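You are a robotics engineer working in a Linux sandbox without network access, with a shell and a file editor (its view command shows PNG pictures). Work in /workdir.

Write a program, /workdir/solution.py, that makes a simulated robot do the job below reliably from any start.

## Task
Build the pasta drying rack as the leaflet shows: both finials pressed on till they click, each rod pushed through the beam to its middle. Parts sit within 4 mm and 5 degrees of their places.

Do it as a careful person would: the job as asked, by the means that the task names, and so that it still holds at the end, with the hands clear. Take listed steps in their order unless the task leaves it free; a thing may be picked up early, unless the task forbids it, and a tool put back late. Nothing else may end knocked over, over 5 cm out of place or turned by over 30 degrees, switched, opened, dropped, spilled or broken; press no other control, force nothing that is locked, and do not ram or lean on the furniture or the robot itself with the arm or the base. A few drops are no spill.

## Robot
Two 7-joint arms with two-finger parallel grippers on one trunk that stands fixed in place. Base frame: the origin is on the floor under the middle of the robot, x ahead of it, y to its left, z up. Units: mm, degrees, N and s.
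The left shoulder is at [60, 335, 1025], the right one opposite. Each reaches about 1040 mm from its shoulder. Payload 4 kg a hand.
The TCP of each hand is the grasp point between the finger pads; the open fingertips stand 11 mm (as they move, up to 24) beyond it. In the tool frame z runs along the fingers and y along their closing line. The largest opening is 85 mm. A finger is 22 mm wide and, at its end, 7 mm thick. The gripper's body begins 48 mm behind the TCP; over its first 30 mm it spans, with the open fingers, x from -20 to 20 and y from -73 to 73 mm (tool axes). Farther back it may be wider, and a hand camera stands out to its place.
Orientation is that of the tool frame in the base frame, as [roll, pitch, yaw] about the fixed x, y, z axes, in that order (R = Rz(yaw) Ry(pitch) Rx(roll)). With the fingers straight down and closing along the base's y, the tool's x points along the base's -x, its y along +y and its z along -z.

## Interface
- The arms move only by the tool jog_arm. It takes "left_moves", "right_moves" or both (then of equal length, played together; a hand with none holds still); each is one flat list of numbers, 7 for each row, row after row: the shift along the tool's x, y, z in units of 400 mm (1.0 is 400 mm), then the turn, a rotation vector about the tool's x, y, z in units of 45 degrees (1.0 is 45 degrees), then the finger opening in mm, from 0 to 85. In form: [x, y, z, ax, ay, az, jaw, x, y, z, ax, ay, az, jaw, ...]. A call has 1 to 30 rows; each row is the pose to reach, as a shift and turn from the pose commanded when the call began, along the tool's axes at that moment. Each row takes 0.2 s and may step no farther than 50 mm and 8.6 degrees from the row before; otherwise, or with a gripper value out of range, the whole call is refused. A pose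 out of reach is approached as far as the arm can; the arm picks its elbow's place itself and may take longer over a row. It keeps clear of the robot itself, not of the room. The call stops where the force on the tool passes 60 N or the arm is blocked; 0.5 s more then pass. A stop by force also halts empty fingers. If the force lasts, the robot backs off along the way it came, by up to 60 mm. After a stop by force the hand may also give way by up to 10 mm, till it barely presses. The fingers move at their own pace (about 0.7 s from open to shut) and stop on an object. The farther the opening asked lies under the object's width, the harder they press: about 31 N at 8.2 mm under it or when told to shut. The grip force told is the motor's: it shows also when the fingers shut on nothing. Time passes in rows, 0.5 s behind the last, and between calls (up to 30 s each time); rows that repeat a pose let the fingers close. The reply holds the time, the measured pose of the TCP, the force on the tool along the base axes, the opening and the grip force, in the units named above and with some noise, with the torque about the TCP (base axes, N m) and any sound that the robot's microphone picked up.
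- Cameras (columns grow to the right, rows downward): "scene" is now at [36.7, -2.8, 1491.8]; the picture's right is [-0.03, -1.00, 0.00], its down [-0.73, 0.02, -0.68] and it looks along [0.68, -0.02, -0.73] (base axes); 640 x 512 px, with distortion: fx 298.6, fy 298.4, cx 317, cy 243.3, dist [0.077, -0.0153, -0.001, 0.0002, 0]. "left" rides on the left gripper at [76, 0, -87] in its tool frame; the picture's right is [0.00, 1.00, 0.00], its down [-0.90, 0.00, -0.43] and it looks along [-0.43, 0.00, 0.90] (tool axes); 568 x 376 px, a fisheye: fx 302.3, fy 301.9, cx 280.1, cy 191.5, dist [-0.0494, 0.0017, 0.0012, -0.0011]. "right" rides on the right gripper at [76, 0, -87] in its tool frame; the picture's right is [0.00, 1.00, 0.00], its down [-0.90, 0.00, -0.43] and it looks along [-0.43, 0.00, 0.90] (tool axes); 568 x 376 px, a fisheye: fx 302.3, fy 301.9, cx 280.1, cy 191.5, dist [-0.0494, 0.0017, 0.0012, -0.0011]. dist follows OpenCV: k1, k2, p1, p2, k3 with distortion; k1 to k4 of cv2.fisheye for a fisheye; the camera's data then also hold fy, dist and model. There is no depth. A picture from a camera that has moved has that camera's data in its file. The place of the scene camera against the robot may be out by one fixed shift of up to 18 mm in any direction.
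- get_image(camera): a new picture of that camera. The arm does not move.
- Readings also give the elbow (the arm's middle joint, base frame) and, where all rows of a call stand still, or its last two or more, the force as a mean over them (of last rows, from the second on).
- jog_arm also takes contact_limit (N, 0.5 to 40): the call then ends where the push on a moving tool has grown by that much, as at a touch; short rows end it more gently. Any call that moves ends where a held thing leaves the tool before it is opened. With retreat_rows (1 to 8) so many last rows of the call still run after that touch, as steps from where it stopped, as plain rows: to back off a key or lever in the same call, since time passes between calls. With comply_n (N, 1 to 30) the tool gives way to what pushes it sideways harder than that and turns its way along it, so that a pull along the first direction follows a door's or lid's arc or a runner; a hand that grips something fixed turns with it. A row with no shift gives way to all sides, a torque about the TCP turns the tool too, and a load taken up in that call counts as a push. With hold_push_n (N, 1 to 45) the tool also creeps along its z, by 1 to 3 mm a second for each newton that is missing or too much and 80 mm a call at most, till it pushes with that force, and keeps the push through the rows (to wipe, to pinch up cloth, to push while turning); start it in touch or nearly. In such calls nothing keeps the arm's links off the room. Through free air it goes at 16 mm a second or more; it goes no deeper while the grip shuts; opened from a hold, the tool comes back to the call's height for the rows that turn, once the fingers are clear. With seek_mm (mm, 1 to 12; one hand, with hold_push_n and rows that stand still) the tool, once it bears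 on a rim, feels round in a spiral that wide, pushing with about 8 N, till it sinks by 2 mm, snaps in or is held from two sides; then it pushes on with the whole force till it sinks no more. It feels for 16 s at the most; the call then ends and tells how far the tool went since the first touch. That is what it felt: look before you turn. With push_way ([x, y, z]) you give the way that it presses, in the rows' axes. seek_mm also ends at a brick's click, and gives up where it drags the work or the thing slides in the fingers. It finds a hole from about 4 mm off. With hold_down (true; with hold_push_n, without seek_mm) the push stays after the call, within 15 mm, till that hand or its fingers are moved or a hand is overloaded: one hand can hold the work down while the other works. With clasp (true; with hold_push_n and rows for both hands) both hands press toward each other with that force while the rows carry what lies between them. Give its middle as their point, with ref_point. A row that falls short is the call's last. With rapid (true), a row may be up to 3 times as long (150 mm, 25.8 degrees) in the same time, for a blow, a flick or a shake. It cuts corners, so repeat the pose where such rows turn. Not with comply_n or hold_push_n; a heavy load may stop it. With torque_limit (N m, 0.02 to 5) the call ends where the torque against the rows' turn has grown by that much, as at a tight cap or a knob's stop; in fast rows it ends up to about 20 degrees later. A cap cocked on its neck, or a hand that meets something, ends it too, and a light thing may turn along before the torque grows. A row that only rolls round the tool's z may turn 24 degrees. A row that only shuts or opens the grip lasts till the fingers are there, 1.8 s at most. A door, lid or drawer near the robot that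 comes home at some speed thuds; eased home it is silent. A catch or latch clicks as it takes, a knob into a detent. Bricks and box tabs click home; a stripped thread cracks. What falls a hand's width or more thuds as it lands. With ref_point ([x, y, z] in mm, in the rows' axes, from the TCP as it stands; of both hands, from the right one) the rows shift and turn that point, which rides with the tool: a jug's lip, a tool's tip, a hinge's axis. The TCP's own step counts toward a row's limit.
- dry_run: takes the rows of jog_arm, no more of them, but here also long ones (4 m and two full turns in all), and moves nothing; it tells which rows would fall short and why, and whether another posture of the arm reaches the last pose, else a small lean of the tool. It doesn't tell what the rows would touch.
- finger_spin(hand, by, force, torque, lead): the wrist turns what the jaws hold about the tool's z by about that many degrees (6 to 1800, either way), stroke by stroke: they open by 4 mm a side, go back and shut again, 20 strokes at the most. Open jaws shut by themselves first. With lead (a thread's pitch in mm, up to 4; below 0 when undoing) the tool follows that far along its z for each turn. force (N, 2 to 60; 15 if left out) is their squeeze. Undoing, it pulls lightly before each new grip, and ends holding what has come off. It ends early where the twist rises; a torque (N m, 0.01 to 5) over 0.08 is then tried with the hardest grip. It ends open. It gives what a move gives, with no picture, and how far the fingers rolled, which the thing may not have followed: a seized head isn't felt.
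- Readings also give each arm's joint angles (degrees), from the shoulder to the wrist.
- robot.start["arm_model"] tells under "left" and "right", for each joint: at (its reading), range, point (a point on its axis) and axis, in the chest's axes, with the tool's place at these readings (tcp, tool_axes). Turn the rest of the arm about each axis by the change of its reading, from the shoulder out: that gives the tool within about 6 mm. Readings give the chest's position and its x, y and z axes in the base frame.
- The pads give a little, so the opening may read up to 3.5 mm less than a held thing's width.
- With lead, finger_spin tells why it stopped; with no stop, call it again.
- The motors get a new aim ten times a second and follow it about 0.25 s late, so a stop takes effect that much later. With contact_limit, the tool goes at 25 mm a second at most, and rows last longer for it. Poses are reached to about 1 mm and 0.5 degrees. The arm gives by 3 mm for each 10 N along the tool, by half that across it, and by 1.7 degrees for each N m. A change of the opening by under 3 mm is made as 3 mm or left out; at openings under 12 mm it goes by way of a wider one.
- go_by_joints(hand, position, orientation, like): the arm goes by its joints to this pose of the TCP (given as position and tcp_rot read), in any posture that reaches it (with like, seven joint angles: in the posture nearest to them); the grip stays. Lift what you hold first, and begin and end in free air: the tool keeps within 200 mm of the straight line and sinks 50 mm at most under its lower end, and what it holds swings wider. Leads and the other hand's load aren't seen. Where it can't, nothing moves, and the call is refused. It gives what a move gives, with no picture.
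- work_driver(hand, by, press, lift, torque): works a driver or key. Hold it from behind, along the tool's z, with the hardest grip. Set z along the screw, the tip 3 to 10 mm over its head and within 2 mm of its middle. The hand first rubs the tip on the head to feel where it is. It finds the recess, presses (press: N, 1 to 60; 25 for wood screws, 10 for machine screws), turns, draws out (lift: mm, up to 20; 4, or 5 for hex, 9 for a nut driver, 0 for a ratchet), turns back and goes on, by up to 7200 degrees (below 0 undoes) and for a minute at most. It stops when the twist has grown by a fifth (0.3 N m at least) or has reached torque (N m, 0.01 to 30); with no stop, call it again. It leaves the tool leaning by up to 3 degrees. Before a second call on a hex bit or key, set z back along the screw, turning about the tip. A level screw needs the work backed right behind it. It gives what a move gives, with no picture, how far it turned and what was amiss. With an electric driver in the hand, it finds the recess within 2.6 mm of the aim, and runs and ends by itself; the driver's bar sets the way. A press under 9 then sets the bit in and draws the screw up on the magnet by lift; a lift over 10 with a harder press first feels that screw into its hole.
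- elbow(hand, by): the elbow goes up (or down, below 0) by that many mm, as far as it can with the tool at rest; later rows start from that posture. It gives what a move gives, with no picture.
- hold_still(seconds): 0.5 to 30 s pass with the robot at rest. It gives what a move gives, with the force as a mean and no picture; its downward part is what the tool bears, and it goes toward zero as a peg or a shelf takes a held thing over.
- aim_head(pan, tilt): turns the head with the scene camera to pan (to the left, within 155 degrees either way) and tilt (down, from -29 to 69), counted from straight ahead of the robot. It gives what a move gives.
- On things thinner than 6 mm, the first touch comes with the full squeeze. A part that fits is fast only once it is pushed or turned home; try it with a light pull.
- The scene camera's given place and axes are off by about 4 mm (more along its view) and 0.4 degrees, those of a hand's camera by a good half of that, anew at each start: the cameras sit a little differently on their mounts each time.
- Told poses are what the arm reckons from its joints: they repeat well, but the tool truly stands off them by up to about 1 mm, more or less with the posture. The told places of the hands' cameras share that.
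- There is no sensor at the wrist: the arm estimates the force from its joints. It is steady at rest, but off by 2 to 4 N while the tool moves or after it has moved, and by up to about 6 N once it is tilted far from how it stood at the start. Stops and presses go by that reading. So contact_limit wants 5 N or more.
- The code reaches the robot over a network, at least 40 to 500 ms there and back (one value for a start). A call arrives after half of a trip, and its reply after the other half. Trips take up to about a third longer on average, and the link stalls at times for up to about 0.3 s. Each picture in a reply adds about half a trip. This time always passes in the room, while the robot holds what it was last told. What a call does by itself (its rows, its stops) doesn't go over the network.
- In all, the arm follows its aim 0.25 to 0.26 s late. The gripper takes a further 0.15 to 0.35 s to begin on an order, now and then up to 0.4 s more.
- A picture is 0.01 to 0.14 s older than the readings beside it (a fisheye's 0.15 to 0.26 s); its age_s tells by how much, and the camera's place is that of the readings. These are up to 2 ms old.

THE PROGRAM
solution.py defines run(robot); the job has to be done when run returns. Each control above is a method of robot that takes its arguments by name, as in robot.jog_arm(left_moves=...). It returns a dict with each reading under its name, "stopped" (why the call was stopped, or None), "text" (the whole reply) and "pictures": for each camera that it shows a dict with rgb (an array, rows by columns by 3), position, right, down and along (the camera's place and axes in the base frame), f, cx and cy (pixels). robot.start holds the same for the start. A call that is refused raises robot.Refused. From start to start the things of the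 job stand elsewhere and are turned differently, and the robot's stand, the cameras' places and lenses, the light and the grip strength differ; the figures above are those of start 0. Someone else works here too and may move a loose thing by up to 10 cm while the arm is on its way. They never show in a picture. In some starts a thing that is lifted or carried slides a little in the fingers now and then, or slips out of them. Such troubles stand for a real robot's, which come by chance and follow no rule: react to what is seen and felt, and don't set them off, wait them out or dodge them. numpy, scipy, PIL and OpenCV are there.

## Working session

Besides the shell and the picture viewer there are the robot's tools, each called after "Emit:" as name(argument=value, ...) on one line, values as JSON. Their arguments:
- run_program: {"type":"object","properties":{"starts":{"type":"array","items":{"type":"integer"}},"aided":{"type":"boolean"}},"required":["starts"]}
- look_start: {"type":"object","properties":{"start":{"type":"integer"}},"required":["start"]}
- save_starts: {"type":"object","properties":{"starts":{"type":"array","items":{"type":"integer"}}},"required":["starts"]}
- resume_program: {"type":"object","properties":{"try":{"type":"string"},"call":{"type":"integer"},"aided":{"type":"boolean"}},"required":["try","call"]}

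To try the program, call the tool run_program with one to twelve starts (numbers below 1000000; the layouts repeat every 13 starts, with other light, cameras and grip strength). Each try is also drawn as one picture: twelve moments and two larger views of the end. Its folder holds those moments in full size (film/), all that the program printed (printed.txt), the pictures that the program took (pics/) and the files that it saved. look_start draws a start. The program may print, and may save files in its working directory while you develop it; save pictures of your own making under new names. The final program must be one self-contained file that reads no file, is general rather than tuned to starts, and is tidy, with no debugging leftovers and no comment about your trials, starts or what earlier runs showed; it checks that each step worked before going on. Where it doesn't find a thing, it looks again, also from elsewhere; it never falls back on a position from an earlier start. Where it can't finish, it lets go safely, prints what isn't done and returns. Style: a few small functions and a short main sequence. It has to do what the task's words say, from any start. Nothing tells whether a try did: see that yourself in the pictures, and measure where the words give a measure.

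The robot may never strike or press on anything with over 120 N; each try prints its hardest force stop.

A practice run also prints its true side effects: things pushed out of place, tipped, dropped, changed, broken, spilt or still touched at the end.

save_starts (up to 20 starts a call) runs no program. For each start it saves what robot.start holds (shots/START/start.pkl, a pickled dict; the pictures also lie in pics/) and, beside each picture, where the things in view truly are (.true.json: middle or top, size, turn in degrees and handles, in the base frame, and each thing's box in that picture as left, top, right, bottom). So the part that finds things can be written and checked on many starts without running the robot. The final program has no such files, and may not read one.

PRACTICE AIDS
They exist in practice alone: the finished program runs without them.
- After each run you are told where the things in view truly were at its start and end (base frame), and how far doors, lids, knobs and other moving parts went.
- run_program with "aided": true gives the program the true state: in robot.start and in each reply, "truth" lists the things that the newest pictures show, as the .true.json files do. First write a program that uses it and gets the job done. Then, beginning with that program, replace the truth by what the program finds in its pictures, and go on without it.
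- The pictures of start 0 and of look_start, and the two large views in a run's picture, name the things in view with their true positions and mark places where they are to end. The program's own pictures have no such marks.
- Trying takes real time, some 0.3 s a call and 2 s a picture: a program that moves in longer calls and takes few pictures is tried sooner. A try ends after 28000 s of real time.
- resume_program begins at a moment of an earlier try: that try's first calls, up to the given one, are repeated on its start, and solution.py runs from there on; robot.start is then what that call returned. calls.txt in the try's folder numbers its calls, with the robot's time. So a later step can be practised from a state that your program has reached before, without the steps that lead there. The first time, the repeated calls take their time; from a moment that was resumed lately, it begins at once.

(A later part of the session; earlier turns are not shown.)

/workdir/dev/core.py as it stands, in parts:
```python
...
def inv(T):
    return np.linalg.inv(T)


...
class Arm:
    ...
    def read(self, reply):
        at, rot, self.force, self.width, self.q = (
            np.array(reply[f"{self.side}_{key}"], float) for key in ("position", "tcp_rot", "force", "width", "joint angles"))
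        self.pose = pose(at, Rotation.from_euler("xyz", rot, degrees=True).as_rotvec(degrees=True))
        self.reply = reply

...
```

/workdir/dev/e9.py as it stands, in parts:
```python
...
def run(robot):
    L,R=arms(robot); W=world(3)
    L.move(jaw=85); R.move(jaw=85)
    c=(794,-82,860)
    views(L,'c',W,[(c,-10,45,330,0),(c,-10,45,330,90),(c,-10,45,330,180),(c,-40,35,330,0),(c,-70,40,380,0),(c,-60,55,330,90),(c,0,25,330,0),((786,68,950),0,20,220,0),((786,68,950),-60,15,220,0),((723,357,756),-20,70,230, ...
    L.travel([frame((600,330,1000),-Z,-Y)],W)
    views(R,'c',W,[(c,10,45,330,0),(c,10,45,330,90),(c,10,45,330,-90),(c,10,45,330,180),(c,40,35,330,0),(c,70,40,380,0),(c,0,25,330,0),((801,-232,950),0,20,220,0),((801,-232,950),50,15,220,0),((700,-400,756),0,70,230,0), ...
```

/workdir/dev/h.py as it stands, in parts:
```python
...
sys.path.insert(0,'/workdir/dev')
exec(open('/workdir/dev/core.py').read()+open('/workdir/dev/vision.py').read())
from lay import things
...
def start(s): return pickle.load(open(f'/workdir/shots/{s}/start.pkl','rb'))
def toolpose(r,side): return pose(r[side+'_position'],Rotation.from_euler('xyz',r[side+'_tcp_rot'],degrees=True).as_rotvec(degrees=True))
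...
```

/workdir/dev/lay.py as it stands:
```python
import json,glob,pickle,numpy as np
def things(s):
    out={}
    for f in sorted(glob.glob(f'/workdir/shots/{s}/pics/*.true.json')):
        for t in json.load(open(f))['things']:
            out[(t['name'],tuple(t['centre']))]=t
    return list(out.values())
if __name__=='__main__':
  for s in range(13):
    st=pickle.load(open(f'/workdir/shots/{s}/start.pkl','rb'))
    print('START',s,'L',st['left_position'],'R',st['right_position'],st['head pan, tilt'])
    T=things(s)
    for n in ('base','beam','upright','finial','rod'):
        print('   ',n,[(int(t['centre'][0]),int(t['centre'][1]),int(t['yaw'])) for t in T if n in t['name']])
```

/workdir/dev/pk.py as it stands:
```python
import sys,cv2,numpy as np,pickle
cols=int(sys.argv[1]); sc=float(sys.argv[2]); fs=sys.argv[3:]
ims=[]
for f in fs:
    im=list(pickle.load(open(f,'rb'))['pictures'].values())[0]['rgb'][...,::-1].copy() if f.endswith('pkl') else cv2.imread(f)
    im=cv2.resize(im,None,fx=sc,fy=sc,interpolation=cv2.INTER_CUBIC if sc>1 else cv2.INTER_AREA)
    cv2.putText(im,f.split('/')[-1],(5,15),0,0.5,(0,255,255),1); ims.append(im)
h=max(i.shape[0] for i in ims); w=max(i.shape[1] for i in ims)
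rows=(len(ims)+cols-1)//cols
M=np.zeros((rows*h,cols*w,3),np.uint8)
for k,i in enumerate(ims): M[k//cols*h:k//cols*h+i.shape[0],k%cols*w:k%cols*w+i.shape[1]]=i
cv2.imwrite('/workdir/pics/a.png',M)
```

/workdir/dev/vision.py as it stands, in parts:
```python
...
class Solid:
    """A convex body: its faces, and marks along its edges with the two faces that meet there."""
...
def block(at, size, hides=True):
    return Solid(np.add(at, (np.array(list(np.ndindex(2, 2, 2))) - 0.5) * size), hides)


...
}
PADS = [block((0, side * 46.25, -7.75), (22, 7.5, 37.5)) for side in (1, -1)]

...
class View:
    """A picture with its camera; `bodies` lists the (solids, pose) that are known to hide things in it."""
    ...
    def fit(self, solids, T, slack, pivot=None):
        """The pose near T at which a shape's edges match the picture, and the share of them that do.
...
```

View /workdir/pics/a.png

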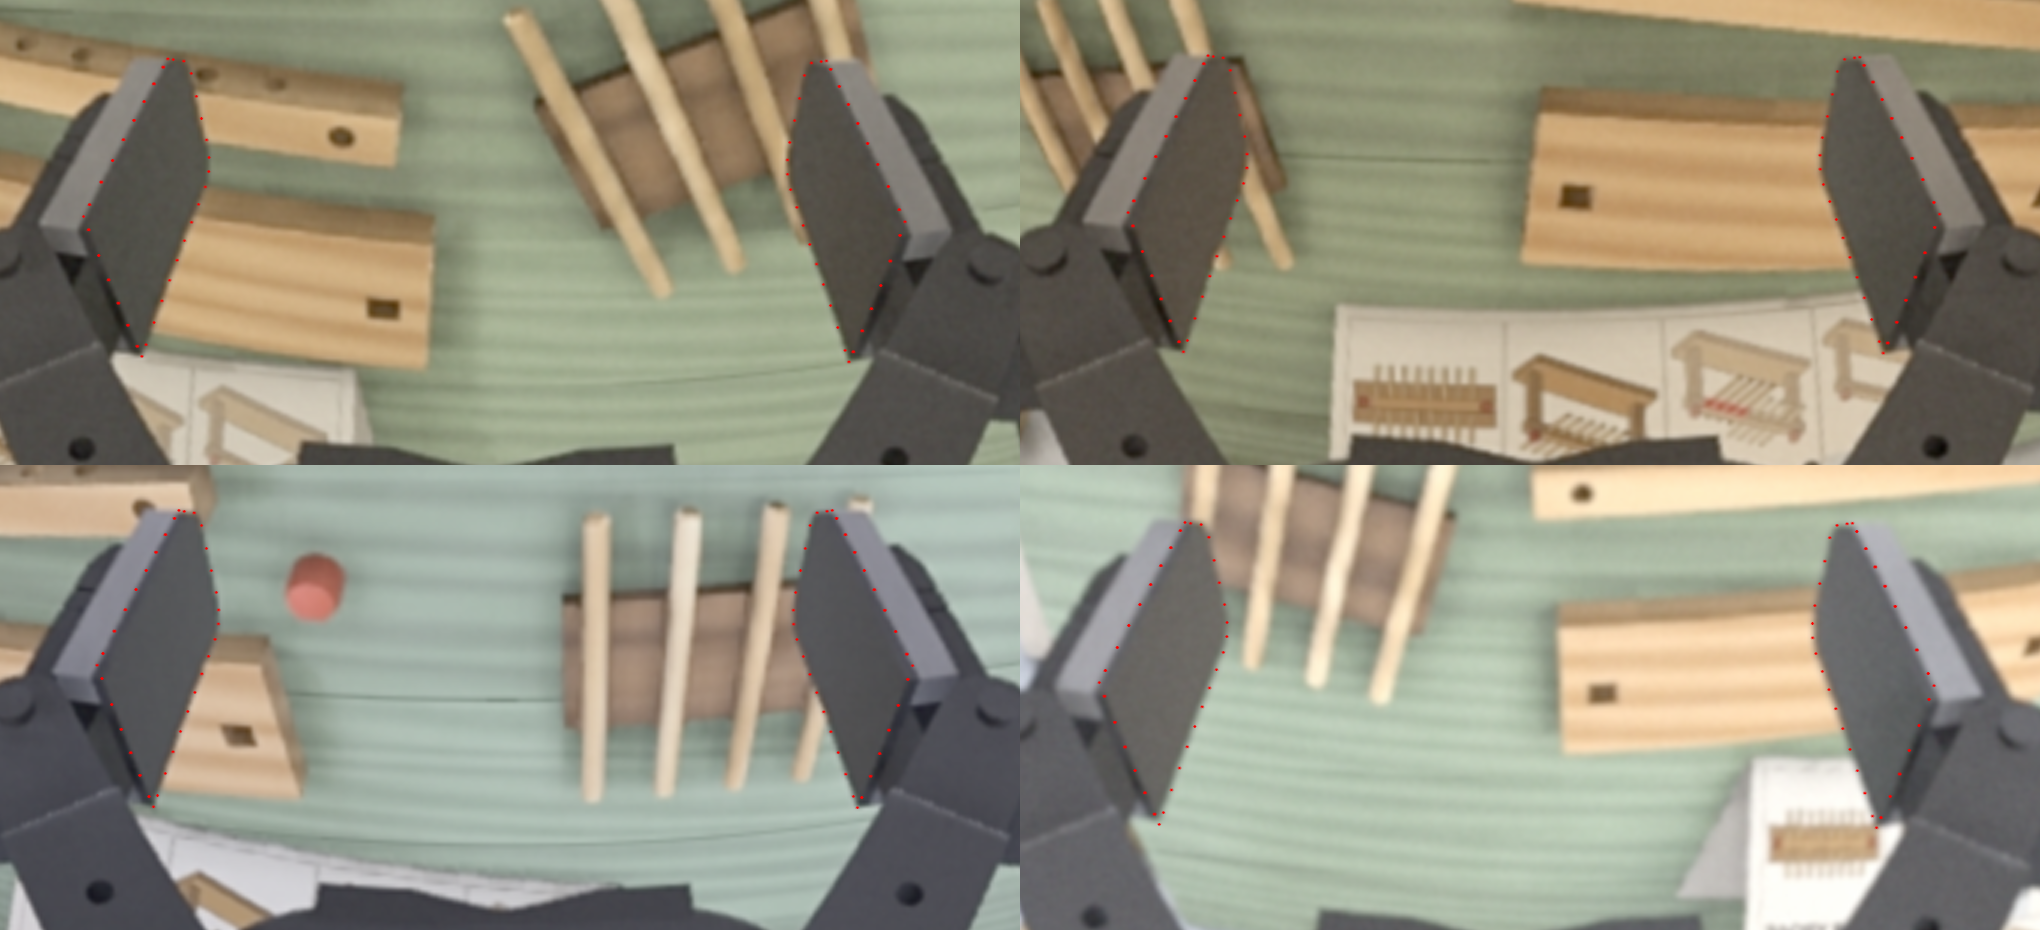

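```bash
cd /workdir; for r in 009 010 011 012 013 014 015; do echo $r: $(ls runs/${r}_start0/*.pkl 2>/dev/null | xargs -n1 basename | tr '\n' ' '); done; cat dev/e3.py dev/e4.py | head -80
```

```text
009: l0.pkl l1.pkl l3.pkl l4.pkl s0.pkl
010: l0.pkl l3.pkl l4.pkl s0.pkl
011: bgrip.pkl blift.pkl leftup.pkl rightup.pkl
012: bdone.pkl bdown.pkl bover.pkl hat.pkl hdone.pkl hgrip.pkl hpre.pkl sc.pkl sc0.pkl sc1.pkl
013: leftfgrip.pkl leftfpre.pkl
014: leftf0.pkl leftf12.pkl leftf15.pkl leftf3.pkl leftf6.pkl leftf9.pkl leftfdone.pkl leftfdown.pkl leftfover.pkl
015: r0done.pkl r0grip.pkl r0in0.pkl r0in105.pkl r0in110.pkl r0in114.pkl r0in30.pkl r0in60.pkl r0in80.pkl r0in90.pkl r0in98.pkl r0lift.pkl r0near.pkl r0pre.pkl rightfdone.pkl rightfover.pkl
def lookpose(eye,tgt,up=Z):
    a=unit(np.asarray(tgt,float)-eye); d=-unit(up-a*(up@a))
    z=0.9028*a-0.43*d; x=-0.43*a-0.9028*d
    R=frame(z,x); return np.asarray(eye,float)-R@[76,0,-87],R
def gq(b,h,q):
    k=Kin(b.r.start,h); q=np.array(q,float); p,R,_,_=k.fk(q[None])
    r=b.call('go_by_joints',hand=h,position=p[0].tolist(),orientation=Rot.from_matrix(R[0]).as_euler('xyz',degrees=True).tolist(),like=q.tolist())
    b.cmd[h]=(p[0],R[0]); show(r,h,f'gbj {np.round(p[0],1)} {np.round(q)}')
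def run(robot):
    b=Bot(robot)
    b.move('left',[450,400,1100])
    b.move('right',[500,-300,1000])
    gq(b,'right',[50,50,70,70,-40,60,-150])
    gq(b,'right',[50,80,80,60,-60,40,-150])
    for pan,tilt in [(-50,20),(-90,20),(-130,20),(-50,60),(-90,60),(-130,60)]:
        b.call('aim_head',pan=pan,tilt=tilt); b.snap('scene','s0')
    for i,eye in enumerate([(450,100,1300),(600,0,1300),(500,-100,1400),(300,-50,1400),(300,-150,1250)]):
        p,R=lookpose(np.array(eye,float),(200,-500,1180),-Z)
        try:
            goq(b,'left',[(p,R)]); b.snap('left',f'l{i}')
        except robot.Refused as e: print(e)
def dirv(a): return np.array([np.cos(np.radians(a)),np.sin(np.radians(a)),0])
def up(T,d): return pose(np.asarray(d,float)*(Z if np.isscalar(d) else 1))@T
s=np.sqrt(.5)
TW=[((70,-555,1355),(250,-408,1267)),((124,-571,1422),(335,-455,1455)),((124,-571,1422),(260,-504,1626)),((165,-605,968),(337,-487,935)),((165,-605,968),(387,-592,1030)),((124,-571,1422),(-50,-650,1100))]
ROOM=[box(pose((800,400,640)),(640,2000,200)),box(pose((997,79,873)),(193,420,265)),box(pose((-30,0,1200)),(140,140,900)),box(pose((0,0,1530)),(260,260,200))]+[stick(a,b,50) for a,b in TW]
BASE=pose((794,-82,767),(0,0,3))
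def world(n):
    b=list(ROOM)+[box(pose((680,0,755)),(400,1000,30))]
    if n>=1: b.append(box(BASE@pose((0,150,100)),(28,28,200)))
    if n>=2: b.append(box(BASE@pose((0,-150,100)),(28,28,200)))
    if n>=3: b.append(box(BASE@pose((0,0,165)),(28,350,30)))
    return b
def upright(a,c,u,hole,f,n):
    G=frame(c+u*15+Z*13.5,-s*u-s*Z,-s*u+s*Z)
    a.travel([up(G,90),G],world(n))
    a.move(up(G,30),jaw=44); a.move(G,step=15); a.move(jaw=0)
    held=inv(a.pose)@frame(c-u*107.5,u,Z); held[1,3]=0
    a.load=np.array([(*apply(held,(0,0,z)),22) for z in range(10,215,30)])
    a.move(up(G,100))
    P=frame(hole,Z,-f)@inv(held)
    a.travel([up(P,50),up(P,-20),up(P,-90*f)],world(n))
    a.move(up(P,6)); a.move(up(P,-32),step=4,contact_limit=10)
    a.move(up(a.aim,1),jaw=60); a.load=np.zeros((0,4))
    a.move(up(P,-100*f+10*Z)); snap(a,a.side+'up',names=['upright','base'])
def arms(robot):
    L,R=Arm(robot,'left'),Arm(robot,'right'); L.other,R.other=R,L
    return L,R
def run(robot):
    L,R=arms(robot); f=dirv(3)
    R.move(frame((500,-300,1000),-Z,-X))
    upright(L,np.array([584,108,754.]),dirv(83),apply(BASE,(0,150,0)),f,0)
    L.travel([frame((600,330,1000),-Z,-Y)],world(1))
    upright(R,np.array([584,-137,754.]),dirv(-92),apply(BASE,(0,-150,0)),f,1)
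    R.travel([frame((600,-380,1000),-Z,Y)],world(2))
    # beam
    B=frame((523,-15,755),Z,X)
    G=B@frame((0,10,12.5),(0,-1,-1),(0,-1,1))
    L.travel([up(G,90),G],world(2)); L.move(up(G,30),jaw=44); L.move(G,step=15); L.move(jaw=0); snap(L,'bgrip')
    held=inv(L.pose)@B
    L.move(up(G,170)); L.move(up(L.aim,X*80)); snap(L,'blift',names=['beam'])
    B=L.pose@held
    G2=B@frame((-8,-45,0),(1,0.6,0),(-0.6,1,0))
    back=G2@pose((0,0,-90))
    R.move(jaw=60)
    L.load=np.zeros((0,4))
    c,q=R.posture([G2@pose((0,0,-130))],world(2)); print(c,q)
    R.travel([G2@pose((0,0,-130))],world(2)); snap(R,'hpre',names=['beam'])
    R.move(G2,step=20); snap(R,'hat'); R.move(jaw=0); snap(R,'hgrip',names=['beam'])
    held=inv(R.pose)@B
    L.move(jaw=50); L.move(L.aim@pose((0,0,-90))); snap(R,'hdone',names=['beam'])
    R.move(up(R.aim,80))
    L.travel([frame((600,330,1100),-Z,-Y)],world(2))
    P=BASE@pose((0,0,165))@inv(held)
    R.move(up(P,80)); R.move(up(P,48)); snap(R,'bover',names=['beam','upright'])
    R.move(up(P,-6),step=4,contact_limit=10); snap(R,'bdown',names=['beam','upright'])
    R.move(jaw=60); R.move(R.aim@pose((0,0,-100))); snap(R,'bdone',names=['beam','upright'])
    snap(R,'sc','scene')
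```

```bash
cd /workdir/dev; python - <<'E'
import re
s=open('vision.py').read()
s=s.replace('''PADS = [block((0, side * 46.25, -7.75), (22, 7.5, 37.5)) for side in (1, -1)]''','''PAD = ((11.9, 43.65, -25), (11.9, 43.65, 6.5), (7.4, 43.45, 12.8), (-7.6, 42.75, 11.2), (-10.6, 42.65, 8.2), (-10.6, 42.65, -26.5))
PADS = [Solid([(x, side * (y + t), z) for x, y, z in PAD for t in (0, 0.02)]) for side in (1, -1)]''')
open('vision.py','w').write(s)
E
cat >> h.py <<'E'
def mount(s,side):
    st=start(s); v=View(st['pictures'][side]); T=toolpose(st,side); F,q=v.fit(PADS,T,(3,3,3,.1,.1,.1),T)
    return inv(v.pose)@T@inv(F)@v.pose
def load(f,s=0):
    r=pickle.load(open(f if f[0]=='/' else '/workdir/runs/'+f,'rb')); side,pic=list(r['pictures'].items())[0]
    return View(pic,mount(s,side) if side!='scene' else np.eye(4)),r
E
cd ..; python dev/pk.py 3 1.2 runs/011_start0/{leftup,rightup,bgrip}.pkl runs/012_start0/{hpre,hgrip,bover,bdone}.pkl runs/013_start0/leftf{pre,grip}.pkl runs/015_start0/{rightfover,r0pre,r0near}.pkl
```

```text
(no output)
```

View /workdir/pics/a.png

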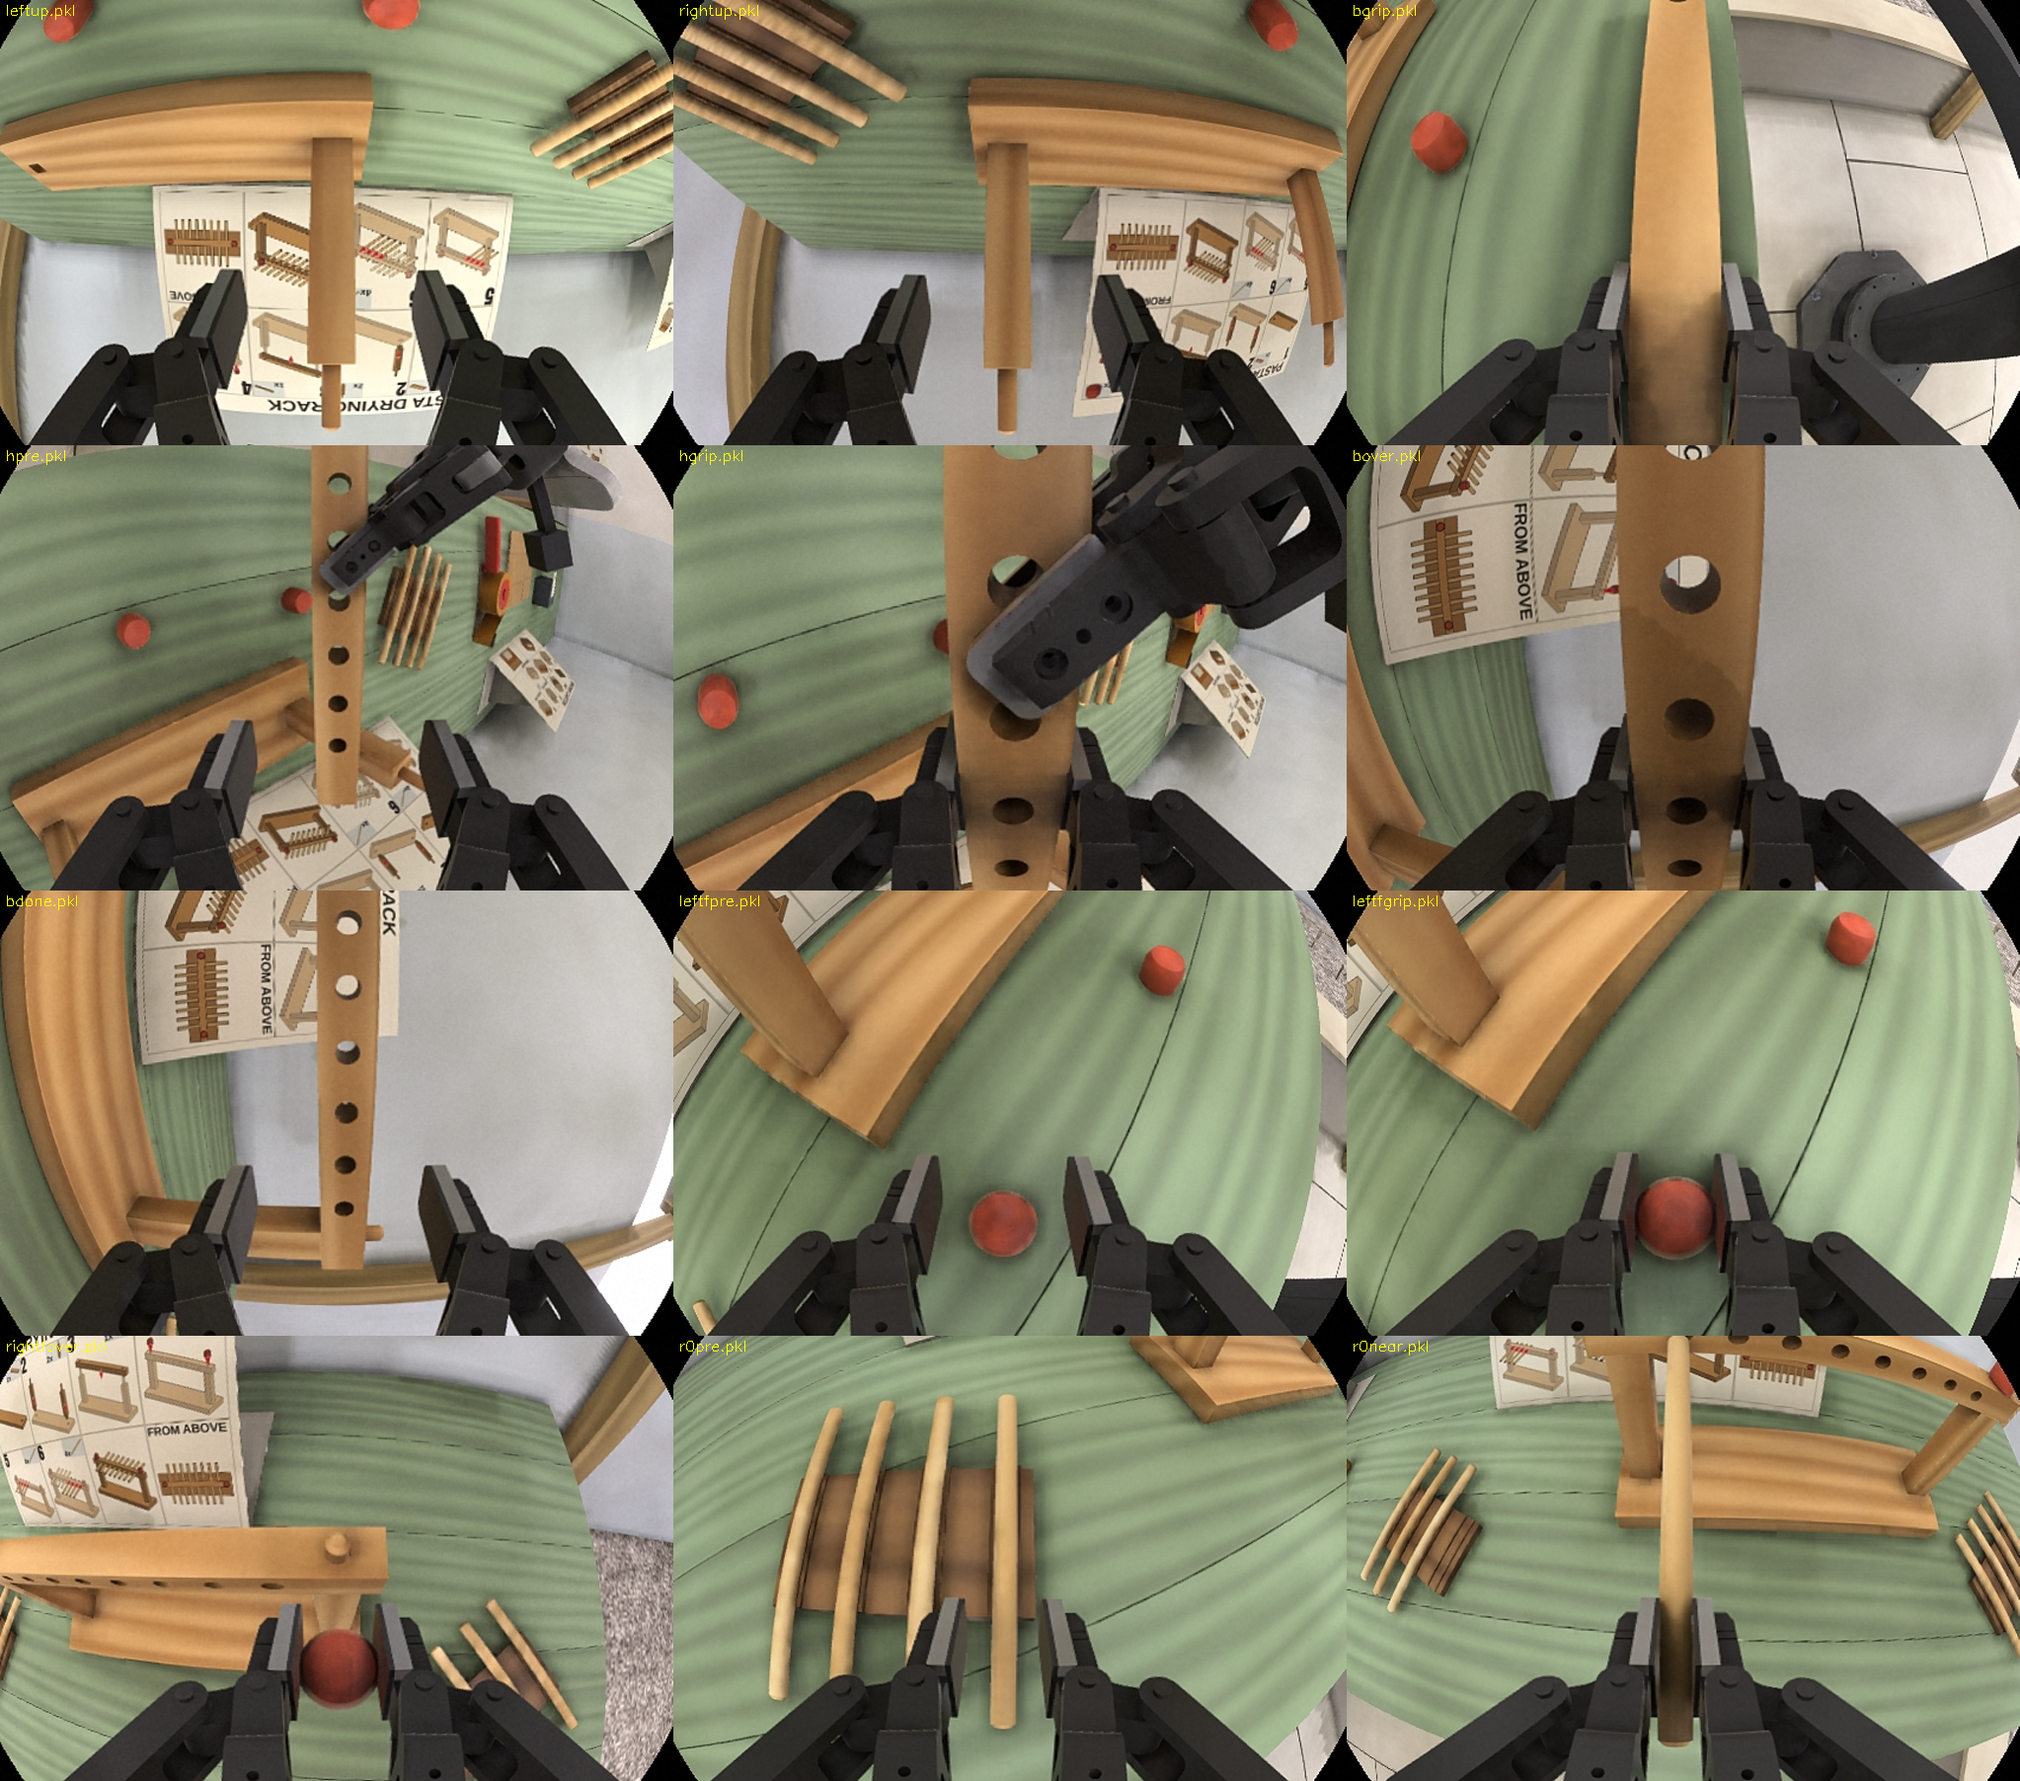

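```bash
cd /workdir; python dev/lay.py | cut -c1-230; python - <<'E'
import json,glob
for s in (0,3,12):
  for f in glob.glob(f'/workdir/shots/{s}/pics/*.true.json'):
    for t in json.load(open(f))['things']:
        if not any(n in t['name'] for n in ('rack base','upright','beam','drying rod','finial')): print(s,t)
E
grep -h "true\|leaflet" runs/016_start0/*.txt | head
```

```text
START 0 L [431.5, 157.3, 1087.0] R [301.0, -580.1, 1087.2] [-1.7, 47.1]
    base [(794, -82, -87)]
    beam [(523, -15, 90)]
    upright [(584, 108, -97), (584, -137, -92)]
    finial [(662, 90, -144), (649, -89, -161)]
    rod [(739, 395, -112), (723, 357, -112), (707, 318, -112), (691, 279, -112), (670, -365, -51), (696, -397, -51), (723, -430, -51), (749, -463, -51)]
START 1 L [505.4, 200.6, 1009.2] R [420.0, -186.7, 1091.5] [-3.3, 52.2]
    base [(806, -45, 75)]
    beam [(670, -117, -91)]
    upright [(596, 33, -100), (609, -210, -82)]
    finial [(524, 151, -162), (608, -352, -152)]
    rod [(654, 348, -64), (673, 310, -64), (691, 273, -64), (710, 235, -64), (762, -378, -106), (750, -418, -106), (738, -458, -106), (727, -499, -106), (682, 291, -64)]
START 2 L [493.8, 226.8, 999.6] R [518.3, -163.3, 1034.2] [-3.4, 39.6]
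    base [(786, 11, -95)]
    beam [(656, 4, -97)]
    upright [(580, 111, -90), (571, -125, -88)]
    finial [(532, 36, 162), (519, -56, 128)]
    rod [(654, 387, -65), (671, 349, -65), (689, 311, -65), (706, 273, -65), (747, -325, -82), (753, -367, -82), (759, -409, -82), (764, -450, -82), (680, 330, -65), (756, -388, -82)]
START 3 L [491.5, 231.4, 1004.1] R [476.3, -261.7, 1078.6] [3.7, 58.1]
    base [(787, -65, -87)]
    beam [(638, -83, -87)]
    upright [(570, 132, -86), (578, -133, -93)]
    finial [(684, 139, -162), (521, -202, -2)]
    rod [(732, 402, -87), (734, 360, -87), (736, 318, -87), (738, 276, -87), (716, -327, -106), (704, -368, -106), (692, -408, -106), (680, -448, -106), (735, 339, -87), (698, -388, -106)]
START 4 L [315.4, 566.5, 1081.7] R [432.1, -157.6, 1076.7] [-8.2, 57.2]
    base [(795, -35, -107)]
    beam [(652, -14, -88)]
    upright [(574, 82, -83), (563, -213, -87)]
    finial [(511, 55, 124), (496, -280, 65)]
    rod [(765, 381, -91), (765, 339, -91), (764, 297, -91), (764, 255, -91), (752, -290, -80), (760, -332, -80), (767, -373, -80), (775, -414, -80)]
START 5 L [439.6, 136.1, 1054.7] R [289.4, -589.2, 1090.4] [-6.5, 41.9]
    base [(830, -115, -94)]
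    beam [(660, -100, -94)]
    upright [(559, 96, -103), (529, -180, -88)]
    finial [(724, 72, -165), (718, -259, 8)]
    rod [(735, 376, -79), (742, 334, -79), (750, 293, -79), (758, 252, -79), (746, -367, -73), (758, -407, -73), (770, -447, -73), (782, -487, -73)]
START 6 L [421.2, 185.1, 1071.5] R [482.6, -249.4, 1003.5] [-2.9, 46.0]
    base [(772, -65, -102)]
    beam [(630, 7, -88)]
    upright [(566, 126, -93), (568, -170, -94)]
    finial [(509, 147, 64), (619, -212, -93)]
    rod [(665, 405, -96), (661, 364, -96), (656, 322, -96), (652, 280, -96), (727, -367, -55), (751, -401, -55), (775, -436, -55), (799, -470, -55), (763, -419, -55), (658, 343, -96)]
START 7 L [450.8, 90.1, 1061.9] R [470.8, -271.3, 1045.2] [-9.8, 46.8]
    base [(831, -152, -82)]
    beam [(661, -188, -93)]
    upright [(584, 1, -89), (591, -260, -85)]
    finial [(529, 14, -53), (525, -195, -7)]
    rod [(664, 299, -70), (679, 259, -70), (693, 220, -70), (707, 180, -70), (689, -441, -112), (674, -480, -112), (658, -519, -112), (643, -558, -112), (686, 239, -70), (666, -500, -112)]
START 8 L [494.3, 225.5, 1021.6] R [486.6, -241.6, 1027.3] [-3.3, 42.9]
    base [(829, 10, -79)]
    beam [(691, -24, -90)]
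    upright [(603, 144, -79), (634, -144, -83)]
    finial [(673, 213, -54), (764, -256, 22)]
    rod [(748, 427, -78), (757, 386, -78), (765, 345, -78), (774, 303, -78), (699, -342, -80), (707, -384, -80), (714, -425, -80), (721, -466, -80), (710, -404, -80), (761, 365, -78)]
START 9 L [472.7, 266.8, 1088.1] R [439.2, -135.8, 1068.1] [-1.4, 49.3]
    base [(792, 12, -71)]
    beam [(651, -19, -90)]
    upright [(573, 146, -83), (548, -100, -93)]
    finial [(513, 210, -93), (854, -227, 7)]
    rod [(681, 403, -61), (702, 366, -61), (722, 330, -61), (743, 293, -61), (767, -332, -89), (767, -374, -89), (768, -416, -89), (768, -458, -89), (712, 348, -61)]
START 10 L [504.7, 202.1, 1012.6] R [556.1, -347.5, 1010.2] [-16.8, 43.7]
    base [(779, -64, 75)]
    beam [(628, -138, -90)]
    upright [(558, -14, -88), (580, -251, -90)]
    finial [(643, 107, 53), (532, -186, -87)]
    rod [(653, 294, -90), (653, 252, -90), (652, 210, -90), (652, 168, -90), (651, -419, -72), (664, -459, -72), (677, -499, -72), (690, -539, -72), (652, 231, -90), (671, -479, -72)]
START 11 L [484.2, 248.3, 1004.3] R [509.9, -186.9, 1019.8] [-3.7, 48.7]
    base [(790, 42, 102)]
    beam [(670, 14, -90)]
    upright [(609, 127, -81), (549, -159, -81)]
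    finial [(580, -13, -92), (816, -191, -102)]
    rod [(717, 420, -98), (711, 378, -98), (705, 337, -98), (699, 295, -98), (660, -319, -99), (653, -360, -99), (646, -402, -99), (639, -443, -99), (708, 357, -98), (650, -381, -99)]
START 12 L [168.2, 662.5, 1064.2] R [370.9, 62.0, 1006.0] [53.0, 47.7]
    base [(453, 621, -38)]
    beam [(440, 462, -44)]
    upright [(260, 557, -50), (430, 384, -46)]
    finial [(281, 451, 37), (491, 237, -143)]
    rod [(122, 844, -53), (148, 811, -53), (173, 777, -53), (199, 744, -53), (693, 403, -12), (734, 394, -12), (775, 385, -12), (816, 377, -12), (160, 794, -53)]
3 {'name': 'rod rest', 'centre': [735.0, 339.0, 746.0], 'size': [158.0, 90.0, 13.0], 'yaw': -87.0, 'tilt': 0, 'foot_top_z': [740.0, 753.0], 'box': [204, 161, 257, 184]}
3 {'name': 'rod rest', 'centre': [698.0, -388.0, 746.0], 'size': [158.0, 90.0, 13.0], 'yaw': -106.0, 'tilt': 0, 'foot_top_z': [740.0, 753.0], 'box': [424, 174, 481, 209]}
3 {'name': 'rod rest', 'centre': [735.0, 339.0, 746.0], 'size': [158.0, 90.0, 13.0], 'yaw': -87.0, 'tilt': 0, 'foot_top_z': [740.0, 753.0], 'box': [500, 222, 548, 264]}
3 {'name': 'rod rest', 'centre': [698.0, -388.0, 746.0], 'size': [158.0, 90.0, 13.0], 'yaw': -106.0, 'tilt': 0, 'foot_top_z': [740.0, 753.0], 'box': [162, 207, 256, 273]}
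3 {'name': 'rod rest', 'centre': [735.0, 339.0, 746.0], 'size': [158.0, 90.0, 13.0], 'yaw': -87.0, 'tilt': 0, 'foot_top_z': [740.0, 753.0], 'box': [297, 252, 384, 305]}
3 {'name': 'rod rest', 'centre': [698.0, -388.0, 746.0], 'size': [158.0, 90.0, 13.0], 'yaw': -106.0, 'tilt': 0, 'foot_top_z': [740.0, 753.0], 'box': [-15, 211, 31, 267]}
12 {'name': 'rod rest', 'centre': [160.0, 794.0, 746.0], 'size': [158.0, 90.0, 13.0], 'yaw': -53.0, 'tilt': 0, 'foot_top_z': [740.0, 753.0]}
12 {'name': 'rod rest', 'centre': [160.0, 794.0, 746.0], 'size': [158.0, 90.0, 13.0], 'yaw': -53.0, 'tilt': 0, 'foot_top_z': [740.0, 753.0]}
12 {'name': 'rod rest', 'centre': [160.0, 794.0, 746.0], 'size': [158.0, 90.0, 13.0], 'yaw': -53.0, 'tilt': 0, 'foot_top_z': [740.0, 753.0], 'box': [309, 51, 433, 171]}
```

```bash
cd /workdir/dev; mkdir -p old; cp core.py vision.py dbg.py h.py old/; cat > core.py <<'E'
from functools import lru_cache
from types import SimpleNamespace

import cv2
import numpy as np
from scipy import linalg, ndimage
from scipy.sparse.csgraph import dijkstra
from scipy.spatial import ConvexHull
from scipy.spatial.transform import Rotation

X, Y, Z = np.eye(3)
RNG = np.random.default_rng(0)
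TABLE_Z = 740.0


class Trouble(Exception):
    """A step did not come off."""


# ---------------------------------------------------------------- poses (4 x 4 matrices, mm and degrees)

def unit(v):
    return np.asarray(v, float) / np.linalg.norm(v, axis=-1, keepdims=True)


def heading(angle):
    return np.array([np.cos(np.radians(angle)), np.sin(np.radians(angle)), 0])


def pose(at=(0, 0, 0), turn=(0, 0, 0)):
    T = np.eye(4)
    T[:3, :3], T[:3, 3] = Rotation.from_rotvec(turn, degrees=True).as_matrix(), at
    return T


def frame(at, z, x):
    T, y = pose(at), unit(np.cross(z, x))
    T[:3, :3] = np.column_stack([np.cross(y, unit(z)), y, unit(z)])
    return T


def inv(T):
    return np.linalg.inv(T)


def apply(T, points):
    return np.asarray(points, float) @ T[:3, :3].T + T[:3, 3]


def turn_of(T):
    return Rotation.from_matrix(T[:3, :3]).as_rotvec(degrees=True)


def apart(A, B):
    """The distance and the angle between two poses."""
    return np.linalg.norm(A[:3, 3] - B[:3, 3]), np.linalg.norm(turn_of(inv(A) @ B))


def box(T, size):
    return inv(T), np.asarray(size, float) / 2


def stick(a, b, width):
    return box(frame((a + b) / 2, b - a, (1, 2, 3)), (width, width, np.linalg.norm(b - a)))


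def distance(points, boxes):
    """Distance of each point from the nearest box."""
    T, half = map(np.array, zip(*boxes))
    local = (points @ T[:, :3, :3].reshape(-1, 3).T).reshape(*points.shape[:-1], -1, 3) + T[:, :3, 3]
    out = np.abs(local) - half
    return (np.linalg.norm(np.maximum(out, 0), axis=-1) + np.minimum(out.max(-1), 0)).min(-1)


# ---------------------------------------------------------------- an arm: its model, planning and moves

LINK_STEPS = np.linspace(0, 1, 7)[1:]
WRIST_BALLS = np.array([(0, 0, -255, 52), (0, 0, -205, 48), (0, 0, -160, 46), (0, 0, -118, 46), (70, 24, -152, 28),
                        (70, -24, -152, 28), (-45, 0, -100, 24), (81, 0, -98, 23)], float)
FINGER_BALLS = np.array([(0, s * y, z, r) for s in (1, -1) for y, z, r in ((42, -65, 36), (48, -28, 30), (25, 5, 30))])
USUAL_ANGLES = np.transpose([(-90, 90), (0, 80), (-110, 110), (30, 130), (-170, 170), (-100, 100), (-170, 170)])


class Arm:
    """One arm; `part` is what it holds, and `held` is the pose of that in the tool frame."""

    def __init__(self, robot, side):
        self.robot, self.side, self.other, self.part, self.held, self.jaw = robot, side, None, None, None, 85.0
        model, chest = robot.start["arm_model"][side], np.array(robot.start["chest position"])
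        self.zero, self.range = np.array(model["at"]), np.array(model["range"])
        self.points, self.axes = chest + model["point"], unit(model["axis"])
        self.tool = frame(chest + model["tcp"], model["tool_axes"][2], model["tool_axes"][0])
        self.read(robot.start)

    def read(self, reply):
        at, rot, self.force, self.width, self.q = (
            np.array(reply[f"{self.side}_{key}"], float) for key in ("position", "tcp_rot", "force", "width", "joint angles"))
        self.pose, self.reply = pose(at, Rotation.from_euler("xyz", rot, degrees=True).as_rotvec(degrees=True)), reply
        if self.part:
            self.part.pose = self.pose @ self.held

    def forward(self, q):
        """Tool place and axes, and the joints' places and axes, for rows of joint angles."""
        R, shift, points, axes = np.tile(np.eye(3), (len(q), 1, 1)), np.zeros((len(q), 3)), [], []
        for point, axis, angle in zip(self.points, self.axes, np.radians(q - self.zero).T):
            points.append(R @ point + shift)
            axes.append(R @ axis)
            R = R @ Rotation.from_rotvec(np.outer(angle, axis)).as_matrix()
            shift = points[-1] - R @ point
        return R @ self.tool[:3, 3] + shift, R @ self.tool[:3, :3], np.stack(points, 1), np.stack(axes, 1)

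    def solve(self, T, q, steps):
        """Damped least squares from each row of q toward the tool pose T; gives the angles and what is left."""
        for _ in range(steps):
            at, R, points, axes = self.forward(q)
            miss = np.hstack([T[:3, 3] - at, 300 * Rotation.from_matrix(T[:3, :3] @ R.transpose(0, 2, 1)).as_rotvec()])
            J = np.concatenate([np.cross(axes, at[:, None] - points), 300 * axes], 2)
            step = np.degrees(J @ np.linalg.solve(J.transpose(0, 2, 1) @ J + 300 * np.eye(6), miss[..., None]))[..., 0]
            q = np.clip(q + step / np.maximum(1, np.abs(step).max(1, keepdims=True) / 30), *self.range.T)
        return q, np.linalg.norm(miss, axis=1)

    def balls(self, q, hand=True):
        """Balls that hold the arm, with or without its fingers and load, for rows of joint angles."""
        at, R, points, _ = self.forward(q)
        local = np.vstack([WRIST_BALLS, FINGER_BALLS]) if hand else WRIST_BALLS
        if hand and self.part:
            size = np.array(self.part.kind.size)
            line = np.outer(np.linspace(-0.5, 0.5, 12), size - size.min())
            local = np.vstack([local, np.column_stack([apply(self.held, line), np.full(12, 0.7 * size.min())])])
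        links = [points[:, a, None] + LINK_STEPS[:, None] * (points[:, b] - points[:, a])[:, None] for a, b in ((1, 3), (3, 5))]
        centres = np.concatenate(links + [at[:, None] + local[:, :3] @ R.transpose(0, 2, 1)], 1)
        return centres, np.concatenate([np.full(6, 65), np.full(6, 58), local[:, 3]])

    def room(self, q, boxes, hand=True):
        """Free room round the arm in mm, for rows of joint angles."""
        centres, radii = self.balls(q, hand)
        (others,), other_radii = self.other.balls(self.other.q[None])
        between = (np.linalg.norm(centres[:, :, None] - others, axis=-1) - other_radii).min(-1) - 10
        return (np.minimum(distance(centres, boxes), between) - radii).min(1)

    def posture(self, poses, boxes):
        """Cost and joint angles of the best posture at poses[0] from which straight moves reach the other poses."""
        if not all(250 < np.linalg.norm(apply(T, -310 * Z) - self.points[1]) < 735 for T in poses):
            return np.inf, None
        first, miss = self.solve(poses[0], np.vstack([self.q, RNG.uniform(*USUAL_ANGLES, (70, 7))]), 22)
        first = q = first[miss < 1]
        if not len(q):
            return np.inf, None
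        room, slack = self.room(q, boxes), np.full(len(q), 30.0)
        for T in poses:
            q, miss = self.solve(T, q, 6)
            room = np.minimum(room, self.room(q, boxes, hand=False) + 5)
            slack = np.minimum(slack, np.minimum(q - self.range[:, 0], self.range[:, 1] - q).min(1) - 99 * (miss > 1))
        cost = 0.06 * np.abs(first - self.q).sum(1) + 0.1 * (30 - slack) ** 2 + 0.02 * np.maximum(45 - room, 0) ** 2
        cost += 0.03 * np.maximum(1250 - self.forward(q)[2][:, 3, 2], 0)
        cost[(slack < 10) | (room < 12)] = np.inf
        return cost.min(), first[cost.argmin()]

    def route(self, goal, boxes):
        """Postures from here to goal, joined by free straight ways in joint space (a lazy road map)."""
        ends = np.array([self.q, goal])
        tight = self.room(ends, boxes) - 2
        for spread in (6, 15, 30, 50):
            nodes = self.q + RNG.uniform(0, 1, (250, 1)) * (goal - self.q) + RNG.normal(0, spread, (250, 7))
            nodes = np.clip(nodes, self.range[:, 0] + 8, self.range[:, 1] - 8)
            nodes = np.vstack([ends, nodes[self.room(nodes, boxes) > 40][:80]])
            length = np.linalg.norm((nodes[:, None] - nodes) * (3, 3, 2, 2, 1, 1, 0.5), axis=-1) + 20
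            free = set()
            for _ in range(600):
                cost, before = dijkstra(length, indices=1, return_predecessors=True)
                if np.isinf(cost[0]):
                    break
                way = [0]
                while way[-1] != 1:
                    way.append(before[way[-1]])
                for a, b in set(zip(way, way[1:])) - free:
                    q = np.linspace(nodes[a], nodes[b], int(length[a, b] / 5) + 2)
                    need = (tight + 0.4 * np.linalg.norm(q[:, None] - ends, axis=-1)).min(1).clip(max=30)
                    if (self.room(q, boxes) < need).any():
                        length[a, b] = length[b, a] = np.inf
                        break
                    free.add((a, b))
                else:
                    return nodes[way]
        raise Trouble(f"the {self.side} arm finds no free way")

    def travel(self, goal, boxes):
        """Go through free air to these joint angles."""
        for attempt in range(6):
            way = self.route(goal, boxes)
            try:
                for a, b in zip(way, way[1:]):
                    pieces = int(np.abs((b - a) / (50, 50, 60, 60, 90, 70, 180)).max()) + 1 + attempt
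                    for q in np.linspace(a, b, pieces + 1)[1:]:
                        self.swing(q)
                return
            except self.robot.Refused:
                continue
        raise Trouble(f"the {self.side} arm finds no way")

    def swing(self, q):
        (at,), (R,), _, _ = self.forward(q[None])
        rot = Rotation.from_matrix(R).as_euler("xyz", degrees=True)
        self.read(self.robot.go_by_joints(hand=self.side, position=at.tolist(), orientation=rot.tolist(), like=q.tolist()))
        if self.reply["stopped"]:
            raise Trouble(self.reply["stopped"])

    def move(self, T=None, jaw=None, step=30.0, rest=0, **options):
        """Straight move to T; true if it was not stopped."""
        way = np.eye(4) if T is None else inv(self.pose) @ T
        row = np.concatenate([way[:3, 3] / 400, turn_of(way) / 45])
        count = int(max(np.linalg.norm(row[:3]) * 400 / step, np.linalg.norm(row[3:]) * 45 / 7)) + 1
        self.jaw = self.jaw if jaw is None else float(jaw)
        shares = np.concatenate([np.linspace(0, 1, min(count, 30 - rest) + 1)[1:], np.ones(rest)])
        rows = [float(v) for share in shares for v in (*row * share, self.jaw)]
        self.read(self.robot.jog_arm(**{self.side + "_moves": rows}, **options))
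        return not self.reply["stopped"]
E
cat > t11.py <<'E'
import sys,pickle
exec(open('/workdir/dev/core.py').read())
TW=[((-399,52,1355),(-219,199,1267)),((-345,36,1422),(-134,152,1455)),((-345,36,1422),(-209,103,1626)),((-304,2,968),(-132,120,935)),((-304,2,968),(-82,15,1030)),((-345,36,1422),(-519,-43,1100))]
import subprocess,re
out=subprocess.run('cd /workdir; python dev/t4.py',shell=True,capture_output=True,text=True).stdout
for m in re.finditer(r'(\d+) yaw (\S+) front (\S+) depth (\S+) right (\S+)',out):
    s=int(m[1]); T=pose(turn=(0,0,float(m[2])))@pose((float(m[3]),float(m[5]),0))
    class R: start=pickle.load(open(f'/workdir/shots/{s}/start.pkl','rb'))
    L,Rr=Arm(R,'left'),Arm(R,'right'); L.other,Rr.other=Rr,L
    B=[stick(*apply(T,t),50) for t in TW]
    c,r=Rr.balls(Rr.q[None]); 
    print(m[0],[np.round(Rr.room(Rr.q[None],[b])[0]) for b in B],(distance(c,B)-r).argmin(), round(L.room(L.q[None],B)[0]))
E
python t11.py
```

```text
0 yaw 0.5 front 469 depth 702 right -607 [np.float64(25.0), np.float64(-63.0), np.float64(14.0), np.float64(74.0), np.float64(10.0), np.float64(31.0)] 9 458
1 yaw 0.0 front 478 depth 705 right -642 [np.float64(36.0), np.float64(77.0), np.float64(108.0), np.float64(228.0), np.float64(237.0), np.float64(127.0)] 4 237
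2 yaw 0.25 front 465 depth 714 right -597 [np.float64(-5.0), np.float64(61.0), np.float64(148.0), np.float64(186.0), np.float64(197.0), np.float64(168.0)] 3 226
3 yaw 0.0 front 482 depth 715 right -592 [np.float64(-0.0), np.float64(37.0), np.float64(68.0), np.float64(190.0), np.float64(196.0), np.float64(87.0)] 4 329
4 yaw -0.5 front 465 depth 713 right -644 [np.float64(43.0), np.float64(96.0), np.float64(144.0), np.float64(226.0), np.float64(239.0), np.float64(169.0)] 3 457
5 yaw -1.0 front 477 depth 735 right -614 [np.float64(27.0), np.float64(-60.0), np.float64(16.0), np.float64(76.0), np.float64(14.0), np.float64(33.0)] 9 447
6 yaw 0.25 front 489 depth 717 right -605 [np.float64(5.0), np.float64(48.0), np.float64(90.0), np.float64(196.0), np.float64(208.0), np.float64(108.0)] 4 276
7 yaw -0.25 front 479 depth 730 right -690 [np.float64(-17.0), np.float64(39.0), np.float64(103.0), np.float64(197.0), np.float64(197.0), np.float64(113.0)] 4 197
8 yaw 0.0 front 528 depth 715 right -608 [np.float64(-17.0), np.float64(30.0), np.float64(59.0), np.float64(197.0), np.float64(219.0), np.float64(67.0)] 4 301
9 yaw 0.0 front 478 depth 715 right -612 [np.float64(30.0), np.float64(82.0), np.float64(127.0), np.float64(207.0), np.float64(216.0), np.float64(150.0)] 3 239
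10 yaw 0.25 front 479 depth 722 right -706 [np.float64(156.0), np.float64(213.0), np.float64(338.0), np.float64(257.0), np.float64(274.0), np.float64(330.0)] 3 360
11 yaw 0.0 front 472 depth 715 right -618 [np.float64(16.0), np.float64(78.0), np.float64(152.0), np.float64(206.0), np.float64(217.0), np.float64(175.0)] 3 271
12 yaw 45.0 front 484 depth 714 right -488 [np.float64(-3.0), np.float64(94.0), np.float64(129.0), np.float64(102.0), np.float64(169.0), np.float64(130.0)] 10 250
```

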